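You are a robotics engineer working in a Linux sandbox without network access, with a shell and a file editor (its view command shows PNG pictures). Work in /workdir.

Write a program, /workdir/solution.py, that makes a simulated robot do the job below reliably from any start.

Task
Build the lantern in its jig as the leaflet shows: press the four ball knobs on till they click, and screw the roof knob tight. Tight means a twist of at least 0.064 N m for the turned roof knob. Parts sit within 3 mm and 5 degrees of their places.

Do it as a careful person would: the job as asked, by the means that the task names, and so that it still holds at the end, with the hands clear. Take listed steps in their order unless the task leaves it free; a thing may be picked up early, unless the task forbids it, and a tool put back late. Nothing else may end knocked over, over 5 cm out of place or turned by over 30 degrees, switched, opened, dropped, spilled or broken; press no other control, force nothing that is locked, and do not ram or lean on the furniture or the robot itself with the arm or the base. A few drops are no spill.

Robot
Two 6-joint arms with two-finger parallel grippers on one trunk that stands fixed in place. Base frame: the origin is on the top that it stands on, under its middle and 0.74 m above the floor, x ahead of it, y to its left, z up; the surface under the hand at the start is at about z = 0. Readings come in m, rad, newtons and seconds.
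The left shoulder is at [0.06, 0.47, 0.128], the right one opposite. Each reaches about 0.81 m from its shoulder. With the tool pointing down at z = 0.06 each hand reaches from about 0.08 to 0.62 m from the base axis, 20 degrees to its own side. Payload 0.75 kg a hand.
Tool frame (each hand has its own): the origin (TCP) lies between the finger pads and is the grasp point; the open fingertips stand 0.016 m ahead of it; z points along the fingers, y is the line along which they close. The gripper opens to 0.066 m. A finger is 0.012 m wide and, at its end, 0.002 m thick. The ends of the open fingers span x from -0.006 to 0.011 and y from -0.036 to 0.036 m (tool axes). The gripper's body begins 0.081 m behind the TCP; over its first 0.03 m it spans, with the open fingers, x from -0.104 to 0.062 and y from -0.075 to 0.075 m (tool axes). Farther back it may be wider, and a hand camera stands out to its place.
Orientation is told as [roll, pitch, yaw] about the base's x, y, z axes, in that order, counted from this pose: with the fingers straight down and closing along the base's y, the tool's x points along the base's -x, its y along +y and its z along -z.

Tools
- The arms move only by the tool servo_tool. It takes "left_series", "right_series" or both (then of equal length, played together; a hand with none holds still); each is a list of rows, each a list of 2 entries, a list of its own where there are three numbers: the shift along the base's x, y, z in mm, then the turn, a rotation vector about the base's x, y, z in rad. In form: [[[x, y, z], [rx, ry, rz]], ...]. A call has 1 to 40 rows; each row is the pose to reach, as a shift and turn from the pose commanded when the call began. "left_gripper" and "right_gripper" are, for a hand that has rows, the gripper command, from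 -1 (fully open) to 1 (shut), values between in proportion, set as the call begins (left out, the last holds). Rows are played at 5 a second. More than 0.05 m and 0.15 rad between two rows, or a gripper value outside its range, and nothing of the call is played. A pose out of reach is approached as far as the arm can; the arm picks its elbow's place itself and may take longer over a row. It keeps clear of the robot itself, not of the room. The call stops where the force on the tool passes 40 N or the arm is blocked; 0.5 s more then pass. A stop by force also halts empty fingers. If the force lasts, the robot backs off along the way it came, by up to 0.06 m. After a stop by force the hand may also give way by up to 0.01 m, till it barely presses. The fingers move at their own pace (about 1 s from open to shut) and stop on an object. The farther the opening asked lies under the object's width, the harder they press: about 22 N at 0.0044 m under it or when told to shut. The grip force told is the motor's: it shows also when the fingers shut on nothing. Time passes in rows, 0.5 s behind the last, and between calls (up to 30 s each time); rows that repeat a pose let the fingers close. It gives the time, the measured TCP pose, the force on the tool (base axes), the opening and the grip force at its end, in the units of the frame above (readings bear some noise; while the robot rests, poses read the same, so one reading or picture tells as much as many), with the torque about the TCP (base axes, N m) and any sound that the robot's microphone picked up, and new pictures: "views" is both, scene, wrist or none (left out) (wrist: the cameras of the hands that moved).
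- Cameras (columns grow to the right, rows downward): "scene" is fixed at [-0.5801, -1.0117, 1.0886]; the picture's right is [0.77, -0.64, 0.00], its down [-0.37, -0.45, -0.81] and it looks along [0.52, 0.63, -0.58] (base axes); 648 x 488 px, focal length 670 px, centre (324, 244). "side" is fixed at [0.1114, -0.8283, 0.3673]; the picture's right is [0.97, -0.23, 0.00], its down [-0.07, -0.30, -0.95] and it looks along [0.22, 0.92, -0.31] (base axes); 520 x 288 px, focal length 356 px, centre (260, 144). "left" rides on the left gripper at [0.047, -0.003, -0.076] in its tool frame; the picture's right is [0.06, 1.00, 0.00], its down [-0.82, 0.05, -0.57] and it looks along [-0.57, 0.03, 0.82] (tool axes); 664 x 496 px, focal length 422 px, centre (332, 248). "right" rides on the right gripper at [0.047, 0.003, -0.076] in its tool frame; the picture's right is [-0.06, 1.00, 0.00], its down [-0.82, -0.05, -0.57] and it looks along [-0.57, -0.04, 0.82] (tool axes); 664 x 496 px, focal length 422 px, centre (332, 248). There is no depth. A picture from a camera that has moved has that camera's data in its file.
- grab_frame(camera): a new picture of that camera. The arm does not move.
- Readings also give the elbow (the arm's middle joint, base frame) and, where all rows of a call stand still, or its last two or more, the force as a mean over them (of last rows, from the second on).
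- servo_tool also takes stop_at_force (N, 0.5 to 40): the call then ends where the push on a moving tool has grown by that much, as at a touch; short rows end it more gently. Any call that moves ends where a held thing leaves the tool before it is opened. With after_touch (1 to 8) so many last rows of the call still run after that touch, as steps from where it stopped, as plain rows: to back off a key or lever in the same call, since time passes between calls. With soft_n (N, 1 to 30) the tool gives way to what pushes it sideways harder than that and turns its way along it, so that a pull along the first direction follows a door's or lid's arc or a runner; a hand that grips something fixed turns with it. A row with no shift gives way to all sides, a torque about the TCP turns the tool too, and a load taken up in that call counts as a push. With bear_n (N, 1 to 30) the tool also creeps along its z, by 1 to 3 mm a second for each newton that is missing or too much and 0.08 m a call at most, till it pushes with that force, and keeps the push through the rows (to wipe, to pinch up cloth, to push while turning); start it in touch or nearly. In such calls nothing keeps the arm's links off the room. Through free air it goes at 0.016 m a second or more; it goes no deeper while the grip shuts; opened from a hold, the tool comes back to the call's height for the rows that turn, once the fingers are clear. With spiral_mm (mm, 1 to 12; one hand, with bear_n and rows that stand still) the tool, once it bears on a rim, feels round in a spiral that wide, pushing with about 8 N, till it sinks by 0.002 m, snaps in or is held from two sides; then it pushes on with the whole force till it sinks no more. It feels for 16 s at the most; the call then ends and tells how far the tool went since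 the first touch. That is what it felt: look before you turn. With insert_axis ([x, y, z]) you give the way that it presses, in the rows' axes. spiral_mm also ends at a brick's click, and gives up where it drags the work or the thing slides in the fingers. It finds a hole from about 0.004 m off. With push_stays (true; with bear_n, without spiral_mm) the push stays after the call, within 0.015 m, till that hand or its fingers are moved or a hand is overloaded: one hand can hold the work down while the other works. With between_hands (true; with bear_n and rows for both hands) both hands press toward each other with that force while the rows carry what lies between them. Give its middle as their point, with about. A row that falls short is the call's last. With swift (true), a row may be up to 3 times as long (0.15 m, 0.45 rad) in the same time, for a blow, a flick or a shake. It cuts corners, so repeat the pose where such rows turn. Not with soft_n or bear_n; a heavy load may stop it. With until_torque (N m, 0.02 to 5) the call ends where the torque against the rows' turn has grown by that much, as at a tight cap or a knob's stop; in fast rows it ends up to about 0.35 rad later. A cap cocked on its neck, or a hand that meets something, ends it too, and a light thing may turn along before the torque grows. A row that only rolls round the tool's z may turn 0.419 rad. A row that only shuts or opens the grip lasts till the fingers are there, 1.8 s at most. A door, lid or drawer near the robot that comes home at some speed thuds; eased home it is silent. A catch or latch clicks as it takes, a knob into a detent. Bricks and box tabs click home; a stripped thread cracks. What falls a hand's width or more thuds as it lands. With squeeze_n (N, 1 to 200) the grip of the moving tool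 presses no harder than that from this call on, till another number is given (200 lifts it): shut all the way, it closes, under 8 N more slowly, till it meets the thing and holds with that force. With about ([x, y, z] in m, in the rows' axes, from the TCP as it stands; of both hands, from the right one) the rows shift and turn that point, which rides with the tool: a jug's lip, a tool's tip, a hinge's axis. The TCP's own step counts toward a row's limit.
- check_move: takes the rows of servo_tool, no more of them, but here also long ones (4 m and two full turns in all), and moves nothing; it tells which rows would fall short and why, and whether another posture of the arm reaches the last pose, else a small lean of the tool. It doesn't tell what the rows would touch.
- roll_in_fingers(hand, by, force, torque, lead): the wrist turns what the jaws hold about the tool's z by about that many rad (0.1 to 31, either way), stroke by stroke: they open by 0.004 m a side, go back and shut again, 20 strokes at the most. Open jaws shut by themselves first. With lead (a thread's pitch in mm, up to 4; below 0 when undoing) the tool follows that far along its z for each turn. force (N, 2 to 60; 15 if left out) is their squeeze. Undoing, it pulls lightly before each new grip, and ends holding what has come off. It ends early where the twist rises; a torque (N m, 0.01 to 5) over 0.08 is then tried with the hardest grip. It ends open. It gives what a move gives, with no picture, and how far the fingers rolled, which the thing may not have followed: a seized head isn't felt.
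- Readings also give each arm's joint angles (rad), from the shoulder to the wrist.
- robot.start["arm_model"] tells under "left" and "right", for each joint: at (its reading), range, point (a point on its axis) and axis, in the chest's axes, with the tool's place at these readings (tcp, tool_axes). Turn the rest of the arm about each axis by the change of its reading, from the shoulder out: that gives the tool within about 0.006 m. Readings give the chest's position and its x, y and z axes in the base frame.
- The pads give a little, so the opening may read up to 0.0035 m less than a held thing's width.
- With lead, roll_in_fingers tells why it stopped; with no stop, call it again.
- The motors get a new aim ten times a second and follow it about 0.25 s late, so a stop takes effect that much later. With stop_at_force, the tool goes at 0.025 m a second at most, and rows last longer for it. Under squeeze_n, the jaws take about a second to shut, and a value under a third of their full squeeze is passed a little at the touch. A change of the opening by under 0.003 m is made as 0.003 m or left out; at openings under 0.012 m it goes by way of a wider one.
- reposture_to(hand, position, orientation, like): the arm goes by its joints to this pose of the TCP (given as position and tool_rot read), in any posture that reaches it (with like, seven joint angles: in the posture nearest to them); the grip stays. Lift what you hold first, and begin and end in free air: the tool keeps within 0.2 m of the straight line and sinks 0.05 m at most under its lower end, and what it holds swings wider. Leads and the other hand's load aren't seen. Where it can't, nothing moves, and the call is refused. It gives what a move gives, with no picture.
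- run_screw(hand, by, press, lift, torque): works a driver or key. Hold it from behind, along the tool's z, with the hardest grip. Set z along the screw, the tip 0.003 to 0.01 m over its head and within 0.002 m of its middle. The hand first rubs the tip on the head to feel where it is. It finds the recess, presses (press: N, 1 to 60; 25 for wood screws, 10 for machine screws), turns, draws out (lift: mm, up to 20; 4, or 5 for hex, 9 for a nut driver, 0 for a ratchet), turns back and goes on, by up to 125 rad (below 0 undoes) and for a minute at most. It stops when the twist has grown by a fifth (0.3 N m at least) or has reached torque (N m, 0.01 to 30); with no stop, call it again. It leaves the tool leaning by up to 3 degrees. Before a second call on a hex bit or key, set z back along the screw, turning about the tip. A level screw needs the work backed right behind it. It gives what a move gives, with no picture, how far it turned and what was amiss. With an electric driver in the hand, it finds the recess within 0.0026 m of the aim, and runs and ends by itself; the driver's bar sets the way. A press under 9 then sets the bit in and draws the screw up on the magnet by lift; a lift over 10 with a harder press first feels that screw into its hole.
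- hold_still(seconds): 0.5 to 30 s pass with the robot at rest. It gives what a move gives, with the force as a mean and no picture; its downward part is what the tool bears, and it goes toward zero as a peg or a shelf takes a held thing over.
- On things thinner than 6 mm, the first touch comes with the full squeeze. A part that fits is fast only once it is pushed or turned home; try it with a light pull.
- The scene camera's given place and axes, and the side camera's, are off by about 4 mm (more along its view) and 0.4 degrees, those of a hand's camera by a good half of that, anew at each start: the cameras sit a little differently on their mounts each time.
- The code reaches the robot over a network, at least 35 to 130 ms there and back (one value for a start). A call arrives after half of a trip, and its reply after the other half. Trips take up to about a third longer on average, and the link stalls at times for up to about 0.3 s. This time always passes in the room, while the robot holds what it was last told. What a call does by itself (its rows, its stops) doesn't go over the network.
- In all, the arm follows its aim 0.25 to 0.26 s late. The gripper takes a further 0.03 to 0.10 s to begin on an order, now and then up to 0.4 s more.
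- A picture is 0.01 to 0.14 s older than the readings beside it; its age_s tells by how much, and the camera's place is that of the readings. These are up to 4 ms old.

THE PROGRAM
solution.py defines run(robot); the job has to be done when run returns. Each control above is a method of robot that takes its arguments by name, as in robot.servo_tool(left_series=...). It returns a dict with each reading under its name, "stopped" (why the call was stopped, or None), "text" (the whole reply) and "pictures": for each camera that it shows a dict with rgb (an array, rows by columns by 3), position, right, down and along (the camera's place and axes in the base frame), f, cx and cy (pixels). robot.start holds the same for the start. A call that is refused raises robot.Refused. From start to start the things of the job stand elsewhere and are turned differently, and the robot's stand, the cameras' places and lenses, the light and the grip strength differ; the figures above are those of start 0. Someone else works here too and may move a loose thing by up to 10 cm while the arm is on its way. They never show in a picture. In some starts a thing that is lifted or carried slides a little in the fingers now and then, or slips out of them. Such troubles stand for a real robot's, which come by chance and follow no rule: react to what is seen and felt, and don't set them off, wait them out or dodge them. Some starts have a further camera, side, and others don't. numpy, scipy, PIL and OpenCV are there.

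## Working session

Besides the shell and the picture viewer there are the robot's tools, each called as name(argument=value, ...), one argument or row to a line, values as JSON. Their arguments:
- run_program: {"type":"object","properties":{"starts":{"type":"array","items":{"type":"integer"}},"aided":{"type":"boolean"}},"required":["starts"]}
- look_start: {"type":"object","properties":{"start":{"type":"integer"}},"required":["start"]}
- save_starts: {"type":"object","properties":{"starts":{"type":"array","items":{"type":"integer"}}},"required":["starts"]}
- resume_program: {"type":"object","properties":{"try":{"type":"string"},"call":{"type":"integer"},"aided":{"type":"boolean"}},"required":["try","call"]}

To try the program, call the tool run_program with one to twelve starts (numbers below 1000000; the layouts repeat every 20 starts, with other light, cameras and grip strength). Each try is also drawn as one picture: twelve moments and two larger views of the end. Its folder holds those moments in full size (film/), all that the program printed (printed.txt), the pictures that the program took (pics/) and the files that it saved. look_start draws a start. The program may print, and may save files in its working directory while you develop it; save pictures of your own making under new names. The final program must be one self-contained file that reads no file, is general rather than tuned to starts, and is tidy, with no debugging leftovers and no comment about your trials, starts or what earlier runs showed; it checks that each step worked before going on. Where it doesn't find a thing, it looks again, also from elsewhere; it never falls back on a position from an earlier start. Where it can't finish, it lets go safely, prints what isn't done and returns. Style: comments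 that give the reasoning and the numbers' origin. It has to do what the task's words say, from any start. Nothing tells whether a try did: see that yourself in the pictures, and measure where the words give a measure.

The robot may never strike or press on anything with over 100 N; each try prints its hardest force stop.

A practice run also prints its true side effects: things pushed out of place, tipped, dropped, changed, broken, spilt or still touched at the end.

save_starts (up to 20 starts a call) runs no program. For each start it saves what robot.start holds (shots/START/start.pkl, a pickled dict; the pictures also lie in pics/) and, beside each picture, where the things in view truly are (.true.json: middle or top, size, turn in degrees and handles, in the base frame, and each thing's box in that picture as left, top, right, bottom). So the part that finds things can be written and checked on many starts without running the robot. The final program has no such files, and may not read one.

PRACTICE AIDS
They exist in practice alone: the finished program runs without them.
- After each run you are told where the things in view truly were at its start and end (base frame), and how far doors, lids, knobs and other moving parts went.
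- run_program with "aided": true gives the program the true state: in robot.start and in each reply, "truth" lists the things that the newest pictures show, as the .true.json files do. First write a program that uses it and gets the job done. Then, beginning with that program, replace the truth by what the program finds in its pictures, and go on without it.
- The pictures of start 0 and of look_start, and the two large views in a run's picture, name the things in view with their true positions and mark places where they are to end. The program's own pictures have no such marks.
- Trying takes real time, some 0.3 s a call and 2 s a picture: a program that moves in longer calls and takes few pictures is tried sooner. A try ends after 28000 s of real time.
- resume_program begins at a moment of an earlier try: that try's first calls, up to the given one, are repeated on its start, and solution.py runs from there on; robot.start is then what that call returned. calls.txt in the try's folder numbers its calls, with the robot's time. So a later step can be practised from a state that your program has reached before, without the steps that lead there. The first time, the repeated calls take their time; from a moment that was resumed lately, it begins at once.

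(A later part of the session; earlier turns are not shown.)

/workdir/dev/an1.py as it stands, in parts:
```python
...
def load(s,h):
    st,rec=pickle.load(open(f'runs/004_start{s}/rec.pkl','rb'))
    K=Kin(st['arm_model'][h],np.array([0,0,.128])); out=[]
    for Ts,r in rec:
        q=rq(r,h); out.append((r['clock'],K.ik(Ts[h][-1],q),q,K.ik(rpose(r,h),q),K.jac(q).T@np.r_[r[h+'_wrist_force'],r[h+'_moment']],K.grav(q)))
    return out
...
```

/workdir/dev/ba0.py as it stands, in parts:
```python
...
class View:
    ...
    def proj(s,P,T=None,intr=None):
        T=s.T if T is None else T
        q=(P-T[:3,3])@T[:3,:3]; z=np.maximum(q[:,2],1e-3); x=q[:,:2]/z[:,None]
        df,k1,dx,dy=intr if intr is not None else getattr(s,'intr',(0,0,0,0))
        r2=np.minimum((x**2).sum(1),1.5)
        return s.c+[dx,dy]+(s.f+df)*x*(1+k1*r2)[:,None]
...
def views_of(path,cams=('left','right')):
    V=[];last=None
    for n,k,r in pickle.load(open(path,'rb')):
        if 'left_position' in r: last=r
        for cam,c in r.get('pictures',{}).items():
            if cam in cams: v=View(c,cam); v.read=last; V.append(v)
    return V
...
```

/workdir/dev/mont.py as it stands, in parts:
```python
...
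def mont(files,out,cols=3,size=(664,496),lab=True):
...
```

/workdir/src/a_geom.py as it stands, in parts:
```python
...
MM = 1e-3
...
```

```bash
cd /workdir; cat dev/xlib.py dev/mont.py dev/kin0.py dev/ba0.py
```

```text
import numpy as np, pickle, time, os
from scipy.spatial.transform import Rotation as Rot
R0=np.diag([-1.,1,-1])
def pose(r,h):
    return np.array(r[h+'_position']), Rot.from_euler('xyz',r[h+'_tool_rot']).as_matrix()@R0
def RZ(a): return Rot.from_euler('z',a,degrees=True).as_matrix()
def RY(a): return Rot.from_euler('y',a,degrees=True).as_matrix()
def RX(a): return Rot.from_euler('x',a,degrees=True).as_matrix()
class X:
    def __init__(s,robot):
        s.r=robot; s.last=robot.start; s.log=[('start',{},robot.start)]
    def call(s,name,**k):
        r=getattr(s.r,name)(**k)
        s.log.append((name,k,r))
        if 'left_position' in r: s.last=r
        return r
    def pose(s,h): return pose(s.last,h)
    def go(s,h,p,R,grip=None,step=0.03,hold=2,**k):
        p0,Ra=s.pose(h)
        d=np.array(p)-p0; w=Rot.from_matrix(R@Ra.T).as_rotvec()
        n=int(max(1,np.ceil(np.linalg.norm(d)/step),np.ceil(np.linalg.norm(w)/0.13)))
        rows=[[list(d*1000*i/n),list(w*i/n)] for i in range(1,n+1)]
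        rows+= [rows[-1]]*hold
        a={h+'_series':rows}
        if grip is not None: a[h+'_gripper']=grip
        return s.call('servo_tool',**a,**k)
    def rel(s,h,d,w=(0,0,0),n=1,hold=2,grip=None,**k):
        d=np.array(d,float);w=np.array(w,float)
        rows=[[list(d*i/n),list(w*i/n)] for i in range(1,n+1)]
        rows+= [rows[-1]]*hold
        a={h+'_series':rows}
        if grip is not None: a[h+'_gripper']=grip
        return s.call('servo_tool',**a,**k)
    def pic(s,c): return s.call('grab_frame',camera=c)
    def save(s,n='log.pkl'):
        pickle.dump(s.log,open(n,'wb'))
import sys,cv2,numpy as np,os
def mont(files,out,cols=3,size=(664,496),lab=True):
    ims=[]
    for f in files:
        i=cv2.imread(f) if isinstance(f,str) else f
        i=cv2.resize(i,size,interpolation=cv2.INTER_AREA if size[0]<i.shape[1] else cv2.INTER_CUBIC)
        if isinstance(f,str) and lab: cv2.putText(i,os.path.basename(f)[:-4],(5,size[1]-8),0,0.6,(0,255,255),2)
        ims.append(i)
    while len(ims)%cols: ims.append(ims[0]*0)
    cv2.imwrite(out,np.vstack([np.hstack(ims[k:k+cols]) for k in range(0,len(ims),cols)]))
if __name__=='__main__':
    cols=int(sys.argv[1]); w=int(sys.argv[2])
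    mont(sys.argv[3:],'/workdir/v/a.jpg',cols,(w,w*496//664))
from ba0 import *
class Kin:
    def __init__(s,m,chest):
        k=[0,1,3,4,5,6]
        s.at=np.array(m['at'])[k]; s.pt=np.array(m['point'])[k]+chest; s.ax=unit(np.array(m['axis'])[k]); s.range=np.array(m['range'])[k]
        u,_,v=np.linalg.svd(np.array(m['tool_axes']).T); s.T=pose(np.array(m['tcp'])+chest,u@v)
    def fk(s,q,full=False):
        M=np.eye(4); pts=[];axs=[]
        for a,p,d in zip(s.ax,s.pt,q-s.at):
            pts.append(apply(M,p)); axs.append(M[:3,:3]@a)
            R=turn(a*d); M=M@pose(p-R@p,R)
        return (M@s.T,np.array(pts),np.array(axs)) if full else M@s.T
    def jac(s,q):
        T,p,a=s.fk(q,True); return np.vstack([np.cross(a,T[:3,3]-p).T,a.T])
    def ik(s,T,q):
        for i in range(20): q=q+np.linalg.solve(s.jac(q),difference(T,s.fk(q)))
        return q
    def grav(s,q):
        T,p,a=s.fk(q,True)
        ms=[(1,.8,p[1]+.7*(p[2]-p[1])),(2,.32,(p[2]+p[3])/2),(3,.41,(p[3]+p[4])/2),(4,.37,p[4]+.6*(p[5]-p[4])),(5,.6,apply(T,[-.024,0,-.09]))]
        return np.array([sum(np.cross(c-p[j],-9.81*m*EZ)@a[j] for k,m,c in ms if k>=j) for j in range(6)])
R0=np.diag([-1.,1,-1])
def rpose(r,h): return pose(r[h+'_position'],Rotation.from_euler('xyz',r[h+'_tool_rot']).as_matrix()@R0)
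def rq(r,h): return np.array(r[h+'_joint angles'])[[0,1,3,4,5,6]]
if __name__=='__main__':
    np.set_printoptions(suppress=True,linewidth=200,precision=2)
    from scipy.optimize import least_squares
    G=pickle.load(open('dev/G.pkl','rb'))
    V=views_of('runs/003_start0/log.pkl'); sh=model(G)
    for v in V: v.c[1]+=.5; v.coarse(sh); v.fit(sh)
    st=V[0].read
    for h in('left','right'):
        K=Kin(st['arm_model'][h],np.array([0,0,.128])); W=[v for v in V if v.name==h and len(getattr(v,'r',[]))>100]
        for v in W[:5]:
            d=difference(rpose(v.read,h),K.fk(rq(v.read,h))); M=inverse(rpose(v.read,h))@v.T0
            print('fk',d[:3]/MM,d[3:]/DEG,M[:3,3]/MM)
        M=inverse(rpose(st,h))@W[0].T0
        qs=[K.ik(v.T0@inverse(M),rq(v.read,h)) for v in W]
        for useg,useb in((0,0),(1,0),(1,1)):
            def res(x,pr=True):
                out=[]
                for v,q in zip(W,qs):
                    T=nudged(K.fk(q+x[:6]*DEG+useg*x[12:18]*DEG*K.grav(q))@nudged(M,np.r_[x[6:9]*MM,x[9:12]*DEG]),np.r_[useb*x[18:21]*MM,0,0,0])
                    d=difference(v.T,T); out.append(np.r_[d[:3]/MM/.3,d[3:]/DEG/.08])
                if not pr: return np.array(out)*[.3,.3,.3,.08,.08,.08]
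                return np.r_[np.ravel(out),x[:6]/3,x[6:9]/2,x[9:12]/.25,x[12:18]/1,x[18:]/5]
            x=least_squares(res,np.zeros(21)).x
            print(h,x[:6],x[6:9],x[9:12],x[12:18],x[18:]); print('rms',res(x,False).std(0))
        print(res(x,False))
import sys; sys.path[:0]=['/workdir/src','/workdir/dev']
from a_geom import *
import pickle
from mont import mont
class Shape:
    def __init__(s): s.P=[];s.T=[];s.D=[];s.boxes=[];s.cyl=[];s.tag=[]; s.cur=''
    def line(s,a,b,dark=(0,0,0),n=None):
        a=np.array(a,float);b=np.array(b,float)
        n=n or 10
        t=(np.arange(n)+1)/(n+1)
        s.P+=list(a+t[:,None]*(b-a)); s.T+=[unit(b-a)]*n; s.D+=[np.array(dark,float)]*n; s.tag+=[s.cur]*n
    def rect(s,c,hx,hy,dark=0,n=(10,10)):
        c=np.array(c,float)
        for k in(-1,1):
            s.line(c+[-hx,k*hy,0],c+[hx,k*hy,0],(0,-k*dark,0),n[0]); s.line(c+[k*hx,-hy,0],c+[k*hx,hy,0],(-k*dark,0,0),n[1])
    def circle(s,c,r,dark=0,n=16):
        a=np.arange(n)*2*np.pi/n; u=np.stack([np.cos(a),np.sin(a),0*a],1)
        s.P+=list(np.array(c)+r*u); s.T+=list(np.cross(EZ,u)); s.D+=list(-dark*u); s.tag+=[s.cur]*n
    def box(s,c,hx,hy,z0,z1): s.boxes.append([[c[0]-hx,c[1]-hy,z0],[c[0]+hx,c[1]+hy,z1]])
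    def done(s): s.P=np.array(s.P)*MM;s.T=np.array(s.T);s.D=np.array(s.D);s.boxes=np.array(s.boxes)*MM; s.tag=np.array(s.tag); return s
def hidden(boxes,eye,P,eps=0.25*MM):
    d=P-eye; d=np.where(abs(d)<1e-9,1e-9,d)
    t0=(boxes[:,None,0]+eps-eye)/d; t1=(boxes[:,None,1]-eps-eye)/d
    lo=np.minimum(t0,t1).max(-1); hi=np.maximum(t0,t1).min(-1)
    return ((lo<hi)&(lo<1)&(hi>0)).any(0)
class View:
    def __init__(s,c,name):
        s.name=name; s.rgb=c['rgb']; s.f=c['f']; s.c=np.array([c['cx'],c['cy']])-0.5
        R=np.stack([c['right'],c['down'],c['along']],1); u,_,v=np.linalg.svd(R)
        s.T0=pose(c['position'],u@v); s.T=s.T0.copy(); s.k1=0
        s.img=cv2.GaussianBlur(np.sqrt(s.rgb.astype(np.float32)+6)*16,(0,0),0.8)
        s.lin=cv2.GaussianBlur(s.rgb.astype(np.float32),(0,0),0.7)
        s.mask=np.zeros(s.rgb.shape[:2],np.uint8)
        if name=='right':
            for p in([(0,205),(192,147),(203,195),(95,496),(0,496)],[(664,172),(474,129),(466,180),(605,496),(664,496)]): cv2.fillPoly(s.mask,[np.int32(p)],1)
        if name=='left':
            for p in([(0,182),(181,141),(189,187),(52,496),(0,496)],[(664,220),(448,156),(438,200),(555,496),(664,496)]): cv2.fillPoly(s.mask,[np.int32(p)],1)
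        s.mask[:4]=s.mask[-4:]=1; s.mask[:,:4]=s.mask[:,-4:]=1
    def proj(s,P,T=None,intr=None):
        T=s.T if T is None else T
        q=(P-T[:3,3])@T[:3,:3]; z=np.maximum(q[:,2],1e-3); x=q[:,:2]/z[:,None]
        df,k1,dx,dy=intr if intr is not None else getattr(s,'intr',(0,0,0,0))
        r2=np.minimum((x**2).sum(1),1.5)
        return s.c+[dx,dy]+(s.f+df)*x*(1+k1*r2)[:,None]
    def samples(s,sh):
        u=s.proj(sh.P); t=unit(s.proj(sh.P+sh.T*1e-4)-u); n=np.stack([-t[:,1],t[:,0]],1)
        dk=np.sign(((s.proj(sh.P+sh.D*1e-4)-u)*n).sum(1))
        H,W=s.mask.shape
        ok=s.mask[np.clip(u[:,1],0,H-1).astype(int),np.clip(u[:,0],0,W-1).astype(int)]==0
        i=np.flatnonzero(ok); i=i[~hidden(sh.boxes,s.T[:3,3],sh.P[i])]
        return i,u[i],n[i],dk[i]
    def search(s,u,n,dk,R):
        o=np.arange(-R-1,R+1.01,0.5); t=np.stack([n[:,1],-n[:,0]],1)
        prof=0
        for k in(-1,0,1):
            g=(u[:,None]+k*t[:,None]+o[None,:,None]*n[:,None]).astype(np.float32)
            prof=prof+cv2.remap(s.lin,g[...,0],g[...,1],cv2.INTER_CUBIC,borderMode=cv2.BORDER_REPLICATE)/3
        d=prof[:,2:]-prof[:,:-2]; m=norm(d); o=o[1:-1]
        m=np.where(d.sum(-1)*dk[:,None]>0,0,m)
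        pk=(m[:,1:-1]>=m[:,2:])&(m[:,1:-1]>m[:,:-2])&(m[:,1:-1]>3.5)
        sc=np.where(pk,np.sqrt(m[:,1:-1])*np.exp(-.5*(o[1:-1]/(0.7*R))**2),0)
        j=sc.argmax(1); r=np.arange(len(u)); ok=sc[r,j]>0
        a,b,c=m[r,j],m[r,j+1],m[r,j+2]
        off=o[j+1]+0.25*(a-c)/np.minimum(a-2*b+c,-1e-6)
        return ok,off
    def coarse(s,sh,R=50):
        g=s.img.mean(2); gx=cv2.GaussianBlur(cv2.Sobel(g,-1,1,0),(0,0),2); gy=cv2.GaussianBlur(cv2.Sobel(g,-1,0,1),(0,0),2)
        m=np.hypot(gx,gy)+12; gx=np.pad(gx/m*(1-s.mask),R+1); gy=np.pad(gy/m*(1-s.mask),R+1)
        best=None; T0=s.T.copy()
        for roll in np.arange(-4,4.1,1)*DEG:
            s.T=T0@pose(rotation=turn(EZ*roll))
            i,u,n,dk=s.samples(sh); acc=np.zeros((2*R+1,2*R+1))
            for (x,y),nn,k in zip(np.round(u).astype(int)+1,n,dk):
                v=gx[y:y+2*R+1,x:x+2*R+1]*nn[0]+gy[y:y+2*R+1,x:x+2*R+1]*nn[1]
                acc+=abs(v)*.5 if k==0 else -k*v
            y,x=np.unravel_index(acc.argmax(),acc.shape)
            if best is None or acc.max()>best[0]: best=(acc.max(),s.T@pose(rotation=turn([(y-R)/s.f*.9,-(x-R)/s.f*.9,0])))
        s.T=best[1]
    def fit(s,sh,Rs=(10,8,5,3,2,2)):
        for R in Rs:
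            i,u,n,dk=s.samples(sh)
            if len(i)<20: return
            ok,off=s.search(u,n,dk,R); i,n,tg=i[ok],n[ok],(u+off[:,None]*n)[ok]
            for it in range(4):
                f=lambda d:((s.proj(sh.P[i],nudged(s.T,d))-tg)*n).sum(1)
                r=f(np.zeros(6)); J=np.stack([(f(e*1e-6)-r)/1e-6 for e in np.eye(6)],1)
                w=1/(1+(r/(R/5))**2)**2; pr=np.diag(1/np.array([.01]*3+[.1]*3)**2)*R*R
                s.T=nudged(s.T,-np.linalg.solve(J.T*w@J+pr,J.T@(w*r)+pr@difference(s.T,s.T0)))
        s.r=r
    def draw(s,sh,z=1):
        im=cv2.resize(s.rgb[...,::-1],None,fx=z,fy=z,interpolation=cv2.INTER_CUBIC); i,u,n,dk=s.samples(sh)
        for p in u: cv2.circle(im,tuple(np.int32(((p+.5)*z-.5)*16)),16,(0,255,0),-1,cv2.LINE_AA,4)
        return im
G=dict(bx=320,by=10,bz=21,bh=75,hs=56,hh=6.3,rr=25,fh=75,fo=40,fr=4.8,fs=56,jh=87,jz=3,cl=28,cz=11,sr=2.9,so=81.5,sa=16,ci=75.5,
       pz=140,g=2.6,gd=6,dr=4,ph=11,rz=20,rx=115,ry=18,rs=62,qz=20,qx=114,qy=57,qs=62,pw=49.5,pt=2,pi=37,ptb=12,slw=2.8,sll=50.3)
def model(G):
    globals().update({'g_'+k:v for k,v in G.items()}); s=Shape(); b=np.array([g_bx,g_by,0.])
    s.cur='base'; s.rect(b+[0,0,g_bz],g_bh,g_bh,0,(30,30)); s.box(b,g_bh,g_bh,0,g_bz-.6)
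    s.cur='recess'; s.circle(b+[0,0,g_bz],g_rr,1,40)
    s.cur='jig'; s.rect(b+[0,0,g_jz],g_jh,g_jh,0,(30,30)); s.box(b,g_jh,g_jh,-1,g_jz)
    f=np.array([300,-190,22.])
    s.cur='frame'; s.rect(f,g_fh,g_fh,0,(30,30)); s.rect(f,g_fo,g_fo,0,(16,16))
    for a in(-1,1):
        s.cur='cleat'
        m=(g_jh+g_ci)/2; w=(g_jh-g_ci)/2
        s.rect(b+[a*m,0,g_cz],w,g_cl,0,(3,10)); s.box(b+[a*m,0,0],w,g_cl,0,g_cz)
        s.rect(b+[0,a*m,g_cz],g_cl,w,0,(10,3)); s.box(b+[0,a*m,0],g_cl,w,0,g_cz)
        for c in(-1,1):
            s.cur='hole'; s.rect(b+[a*g_hs,c*g_hs,g_bz-.7],g_hh,g_hh,1,(6,6))
            s.cur='fhole'; s.circle(f+[a*g_fs,c*g_fs,0],g_fr,1)
            s.cur='screw'; s.circle(b+[a*g_so,c*g_sa,g_cz+.3],g_sr,0,8); s.circle(b+[c*g_sa,a*g_so,g_cz+.3],g_sr,0,8)
        s.circle([340+a*g_rs,165,g_rz+.3],g_sr,0,8); s.circle([340+a*g_qs,285,g_qz+.3],g_sr,0,8)
    s.cur='rack'; s.rect([340,165,g_rz],g_rx,g_ry,0,(40,8)); s.box([340,165],g_rx,g_ry,-1,g_rz); s.rect([340,165,0],g_rx,g_ry,1,(40,8))
    s.cur='qrack'; s.rect([340,285,g_qz],g_qx,g_qy,0,(40,20)); s.box([340,285],g_qx,g_qy,-1,g_qz); s.rect([340,285,0],g_qx,g_qy,1,(40,20))
    for i in range(4):
        p=np.array([247+62*i,165,0.]); s.cur='post'
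        s.box(p,g_gd,g_gd,0,g_pz); s.box(p,g_dr,g_dr,0,158.5); s.circle(p+[0,0,159.2],g_dr,0,10)
        for a in(-1,1):
            for c in(-1,1):
                m=(g_ph+g_g)/2;w=(g_ph-g_g)/2; s.box(p+[a*m,c*m,0],w,w,0,g_pz)
                s.line(p+[a*g_ph,c*g_g,g_pz],p+[a*g_ph,c*g_ph,g_pz],n=4); s.line(p+[a*g_g,c*g_ph,g_pz],p+[a*g_ph,c*g_ph,g_pz],n=4)
                s.line(p+[a*g_ph,c*g_g,g_pz],p+[a*g_gd,c*g_g,g_pz],(0,-c,0),n=2); s.line(p+[a*g_g,c*g_ph,g_pz],p+[a*g_g,c*g_gd,g_pz],(-a,0,0),n=2)
                s.line(p+[a*g_ph,c*g_ph,g_rz],p+[a*g_ph,c*g_ph,g_pz],n=12)
                s.line(p+[a*g_ph,c*g_g,g_rz],p+[a*g_ph,c*g_g,g_pz],(0,-c,0),n=12); s.line(p+[a*g_g,c*g_ph,g_rz],p+[a*g_g,c*g_ph,g_pz],(-a,0,0),n=12)
            s.line(p+[a*g_gd,-g_g,g_pz],p+[a*g_gd,g_g,g_pz],(a,0,0),n=2); s.line(p+[-g_g,a*g_gd,g_pz],p+[g_g,a*g_gd,g_pz],(0,a,0),n=2)
        p=np.array([247+62*i,285,0.]); s.cur='panel'
        s.rect(p+[0,0,123],g_pt,g_pw,0,(2,20)); s.box(p,g_pt,g_pw,0,123)
        for a in(-1,1):
            s.line(p+[a*g_pt,-20,123-g_ptb],p+[a*g_pt,20,123-g_ptb],(0,0,1))
            for c in(-1,1):
                s.line(p+[a*g_pt,c*g_pw,g_qz],p+[a*g_pt,c*g_pw,123],n=14); s.line(p+[a*g_pt,c*g_pi,30],p+[a*g_pt,c*g_pi,100],(0,c,0),n=8)
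        s.cur='slot'; s.rect(p+[0,0,g_qz],g_slw,g_sll,1,(2,12))
    return s.done()
def views_of(path,cams=('left','right')):
    V=[];last=None
    for n,k,r in pickle.load(open(path,'rb')):
        if 'left_position' in r: last=r
        for cam,c in r.get('pictures',{}).items():
            if cam in cams: v=View(c,cam); v.read=last; V.append(v)
    return V
if __name__=='__main__':
    V=views_of('runs/003_start0/log.pkl'); sh=model(G)
    for k,v in enumerate(V):
        v.coarse(sh); v.fit(sh); d=difference(v.T,v.T0)
        print(k,v.name,(d[:3]/MM).round(1),(d[3:]/DEG).round(2),len(getattr(v,'r',[])),np.median(abs(getattr(v,'r',np.ones(1)))).round(2))
    pickle.dump([v.T for v in V],open('dev/T0.pkl','wb'))
    mont([V[i].draw(sh) for i in (2,3,6,10,11,17,18,19,21)],'v/a.jpg',3,(664,496))
```

View /workdir/start0/pics/000_scene.png

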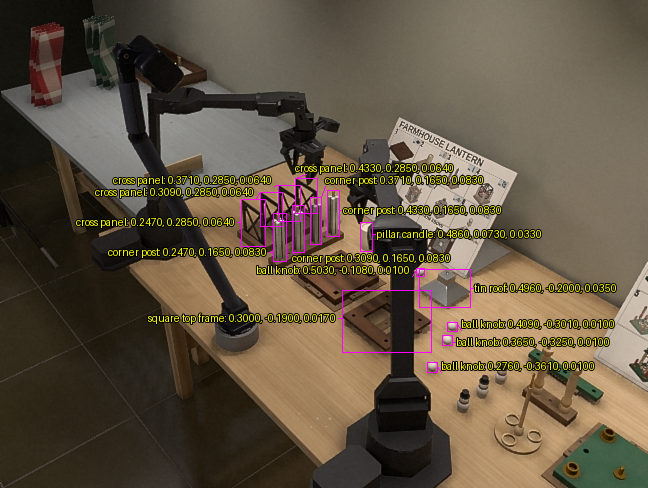

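View /workdir/start0/pics/000_side.png

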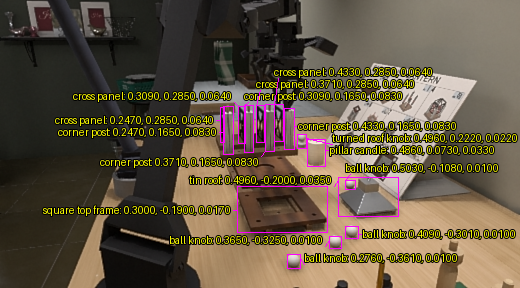

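```bash
cd /workdir; cat > dev/t1.py <<'E'
from ba0 import *
V=views_of('runs/003_start0/log.pkl')
ims=[]
for k in (1,6,7,9,10,12,13,14,17):
    im=V[k].rgb[...,::-1].copy(); cv2.putText(im,str(k),(5,25),0,0.8,(0,255,255),2); ims.append(im)
mont(ims,'v/a.jpg',3,(664,496))
E
PYTHONPATH=dev python3 dev/t1.py; cat shots/0/pics/*scene*.true.json | head -c 3000; ls shots/0/pics
```

```text
{"time_s": 0.0, "things": [{"name": "corner post", "centre": [0.247, 0.165, 0.083], "size": [0.022, 0.022, 0.154], "yaw": -90.0, "tilt": 0, "foot_top_z": [0.006, 0.16], "box": [273, 213, 286, 261]}, {"name": "cross panel", "centre": [0.247, 0.285, 0.064], "size": [0.099, 0.004, 0.118], "yaw": -90.0, "tilt": 0, "foot_top_z": [0.005, 0.123], "box": [241, 199, 265, 246]}, {"name": "corner post", "centre": [0.309, 0.165, 0.083], "size": [0.022, 0.022, 0.154], "yaw": -90.0, "tilt": 0, "foot_top_z": [0.006, 0.16], "box": [292, 205, 304, 252]}, {"name": "cross panel", "centre": [0.309, 0.285, 0.064], "size": [0.099, 0.004, 0.118], "yaw": -90.0, "tilt": 0, "foot_top_z": [0.005, 0.123], "box": [260, 192, 282, 226]}, {"name": "corner post", "centre": [0.371, 0.165, 0.083], "size": [0.022, 0.022, 0.154], "yaw": -90.0, "tilt": 0, "foot_top_z": [0.006, 0.16], "box": [310, 197, 321, 244]}, {"name": "cross panel", "centre": [0.371, 0.285, 0.064], "size": [0.099, 0.004, 0.118], "yaw": -90.0, "tilt": 0, "foot_top_z": [0.005, 0.123], "box": [278, 185, 300, 221]}, {"name": "corner post", "centre": [0.433, 0.165, 0.083], "size": [0.022, 0.022, 0.154], "yaw": -90.0, "tilt": 0, "foot_top_z": [0.006, 0.16], "box": [327, 190, 339, 236]}, {"name": "cross panel", "centre": [0.433, 0.285, 0.064], "size": [0.099, 0.004, 0.118], "yaw": -90.0, "tilt": 0, "foot_top_z": [0.005, 0.123], "box": [295, 178, 317, 213]}, {"name":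 "pillar candle", "centre": [0.486, 0.073, 0.033], "size": [0.048, 0.048, 0.066], "yaw": -160.0, "tilt": 0, "foot_top_z": [0.0, 0.066], "box": [360, 222, 372, 251]}, {"name": "square top frame", "centre": [0.3, -0.19, 0.017], "size": [0.15, 0.15, 0.01], "yaw": -90.0, "tilt": 0, "foot_top_z": [0.012, 0.022], "box": [342, 290, 431, 352]}, {"name": "tin roof", "centre": [0.496, -0.2, 0.035], "size": [0.092, 0.092, 0.069], "yaw": 89.0, "tilt": 0, "foot_top_z": [0.0, 0.069], "box": [419, 269, 470, 307]}, {"name": "ball knob", "centre": [0.409, -0.301, 0.01], "size": [0.022, 0.022, 0.02], "yaw": -145.0, "tilt": 0, "foot_top_z": [0.0, 0.02], "box": [447, 322, 457, 331]}, {"name": "ball knob", "centre": [0.365, -0.325, 0.01], "size": [0.022, 0.022, 0.02], "yaw": 97.0, "tilt": 0, "foot_top_z": [0.0, 0.02], "box": [442, 335, 452, 345]}, {"name": "ball knob", "centre": [0.503, -0.108, 0.01], "size": [0.022, 0.022, 0.02], "yaw": -66.0, "tilt": 0, "foot_top_z": [0.0, 0.02], "box": [416, 268, 424, 276]}, {"name": "ball knob", "centre": [0.276, -0.361, 0.01], "size": [0.022, 0.022, 0.02], "yaw": -119.0, "tilt": 0, "foot_top_z": [0.0, 0.02], "box": [427, 362, 437, 372]}, {"name": "turned roof knob", "centre": [0.496, 0.222, 0.022], "size": [0.028, 0.028, 0.043], "yaw": 144.0, "tilt": 0, "foot_top_z": [0.0, 0.043]}]}000_left.json
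000_left.png
000_left.true.json
000_right.json
000_right.png
000_right.true.json
000_scene.json
000_scene.png
000_scene.true.json
000_side.json
000_side.png
000_side.true.jsonTraceback (most recent call last):
  File "/workdir/dev/t1.py", line 1, in <module>
    from ba0 import *
  File "/workdir/dev/ba0.py", line 2, in <module>
    from a_geom import *
  File "/workdir/src/a_geom.py", line 3, in <module>
    import cv2
ModuleNotFoundError: No module named 'cv2'
```

View /workdir/v/a.jpg

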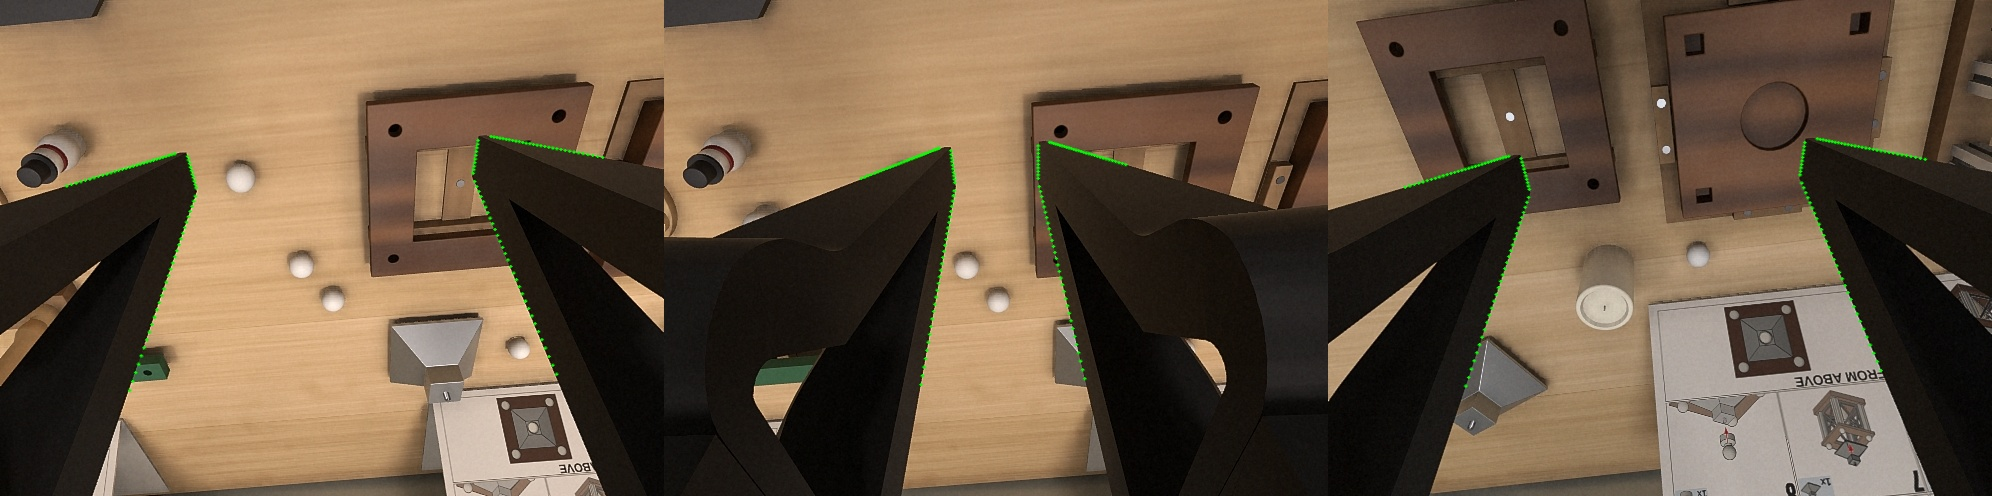

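```bash
cd /workdir; python3 dev/t1.py
```

```text
(no output)
```

View /workdir/v/a.jpg

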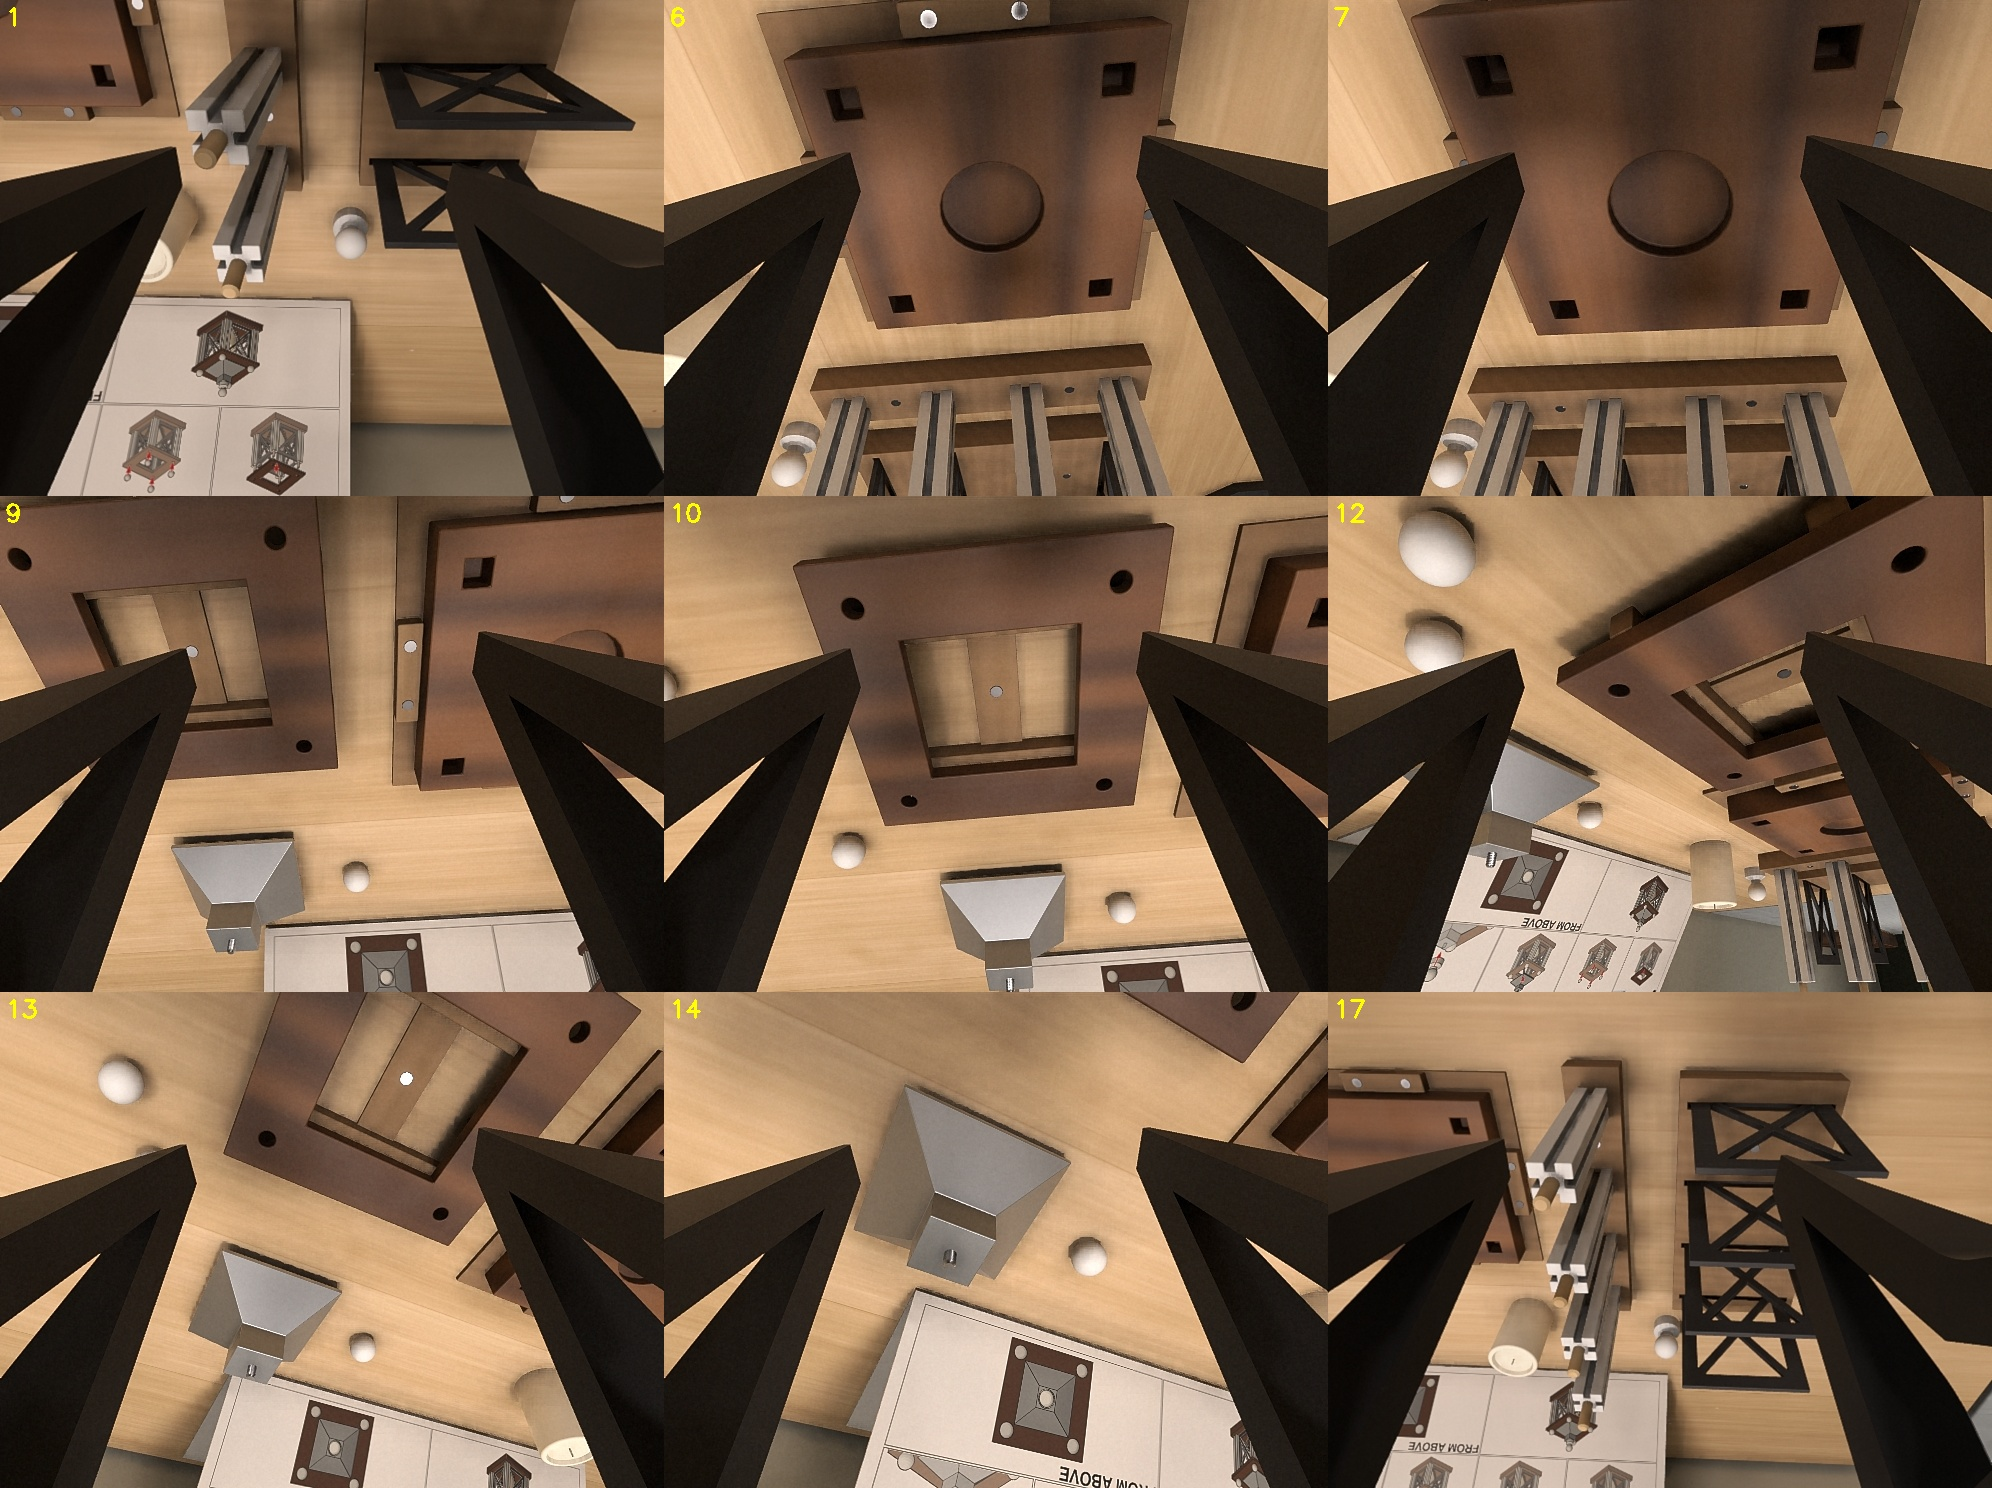

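```bash
cd /workdir; cat > dev/t1.py <<'E'
from ba0 import *
V=views_of('runs/003_start0/log.pkl'); Ts=pickle.load(open('dev/T0.pkl','rb'))
ims=[]
def crop(k,P,r,z=None):
    v=V[k]; v.T=Ts[k]; u=v.proj(np.array([P])*MM)[0]
    im=cv2.getRectSubPix(v.rgb[...,::-1].copy(),(2*r,2*r),(float(u[0]),float(u[1])))
    ims.append(cv2.resize(im,(450,450),interpolation=cv2.INTER_CUBIC)[::-1,::-1])
for k in (1,6,7,12): crop(k,(496,222,22),45 if k!=12 else 25)
for k in (9,12,13,14): crop(k,(496,-200,35),110 if k in(12,14) else 80)
mont(ims,'v/a.jpg',4,(450,450))
st=pickle.load(open('shots/0/start.pkl','rb')); 
for h in('left','right'):
  for k,v in st['arm_model'][h].items(): print(h,k,v)
E
python3 dev/t1.py; ls -la runs/*/ | grep pkl; python3 dev/mont.py 4 500 shots/{0,3,5,6,8,11,12,17}/pics/000_scene.png; cp v/a.jpg v/b.jpg; python3 dev/t1.py >/dev/null
```

```text
left at [0.71244, 0.13701, 0.0, 1.43292, -0.00087, 1.58755, 0.70843]
left range [[-3.05433, 3.05433], [-1.81514, 1.22173], [0.0, 0.0], [0.03491, 3.10669], [-3.05433, 3.05433], [-1.8326, 2.19911], [-3.05433, 3.05433]]
left point [[0.06, 0.47, -0.048], [0.06, 0.47, 0.0], [0.06, 0.47, 0.0], [0.1356, 0.4047, 0.2891], [0.287, 0.2739, 0.2893], [0.3627, 0.2085, 0.2893], [0.3615, 0.2097, 0.1846]]
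left axis [[0.0, 0.0, -1.0], [0.6537, 0.7567, 0.0], [0.0, 0.0, 0.0], [0.6537, 0.7567, 0.0], [-0.7567, 0.6537, -0.0008], [0.6537, 0.7567, 0.0008], [0.0115, -0.011, 0.9999]]
left slides [False, False, False, False, False, False, False]
left tcp [0.3604, 0.2107, 0.0896]
left tool_axes [[-0.9999, 0.0033, 0.0107], [0.0034, 0.9999, 0.011], [-0.0107, 0.011, -0.9999]]
right at [0.93811, 0.44157, 0.0, 0.98663, 0.0, 1.72665, 0.9327]
right range [[-3.05433, 3.05433], [-1.81514, 1.22173], [0.0, 0.0], [0.03491, 3.10669], [-3.05433, 3.05433], [-1.8326, 2.19911], [-3.05433, 3.05433]]
right point [[0.06, -0.47, -0.048], [0.06, -0.47, 0.0], [0.06, -0.47, 0.0], [0.1677, -0.3232, 0.2458], [0.2847, -0.1635, 0.2742], [0.3433, -0.0837, 0.2884], [0.3424, -0.0848, 0.1837]]
right axis [[0.0, 0.0, 1.0], [-0.8064, 0.5913, 0.0], [0.0, 0.0, 0.0], [-0.8064, 0.5913, 0.0], [0.5853, 0.7982, 0.1421], [-0.8064, 0.5914, -0.0001], [-0.0078, -0.0107, -0.9999]]
right slides [False, False, False, False, False, False, False]
right tcp [0.3418, -0.0859, 0.0887]
right tool_axes [[-1.0, -0.0045, 0.007], [-0.0045, 0.9999, -0.0107], [-0.007, -0.0107, -0.9999]]
-rw-r--r--  1 agent agent 26696943 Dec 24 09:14 log.pkl
-rw-r--r--  1 agent agent 4186091 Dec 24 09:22 rec.pkl
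-rw-r--r--  1 agent agent 4186836 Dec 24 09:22 rec.pkl
-rw-r--r--  1 agent agent 4186389 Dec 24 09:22 rec.pkl
-rw-r--r--  1 agent agent 4186907 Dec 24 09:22 rec.pkl
-rw-r--r--  1 agent agent 3872747 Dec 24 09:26 rec.pkl
-rw-r--r--  1 agent agent 3794466 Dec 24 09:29 rec.pkl
-rw-r--r--  1 agent agent 33172021 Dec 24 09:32 log.pkl
-rw-r--r--  1 agent agent 33148098 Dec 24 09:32 rec.pkl
```

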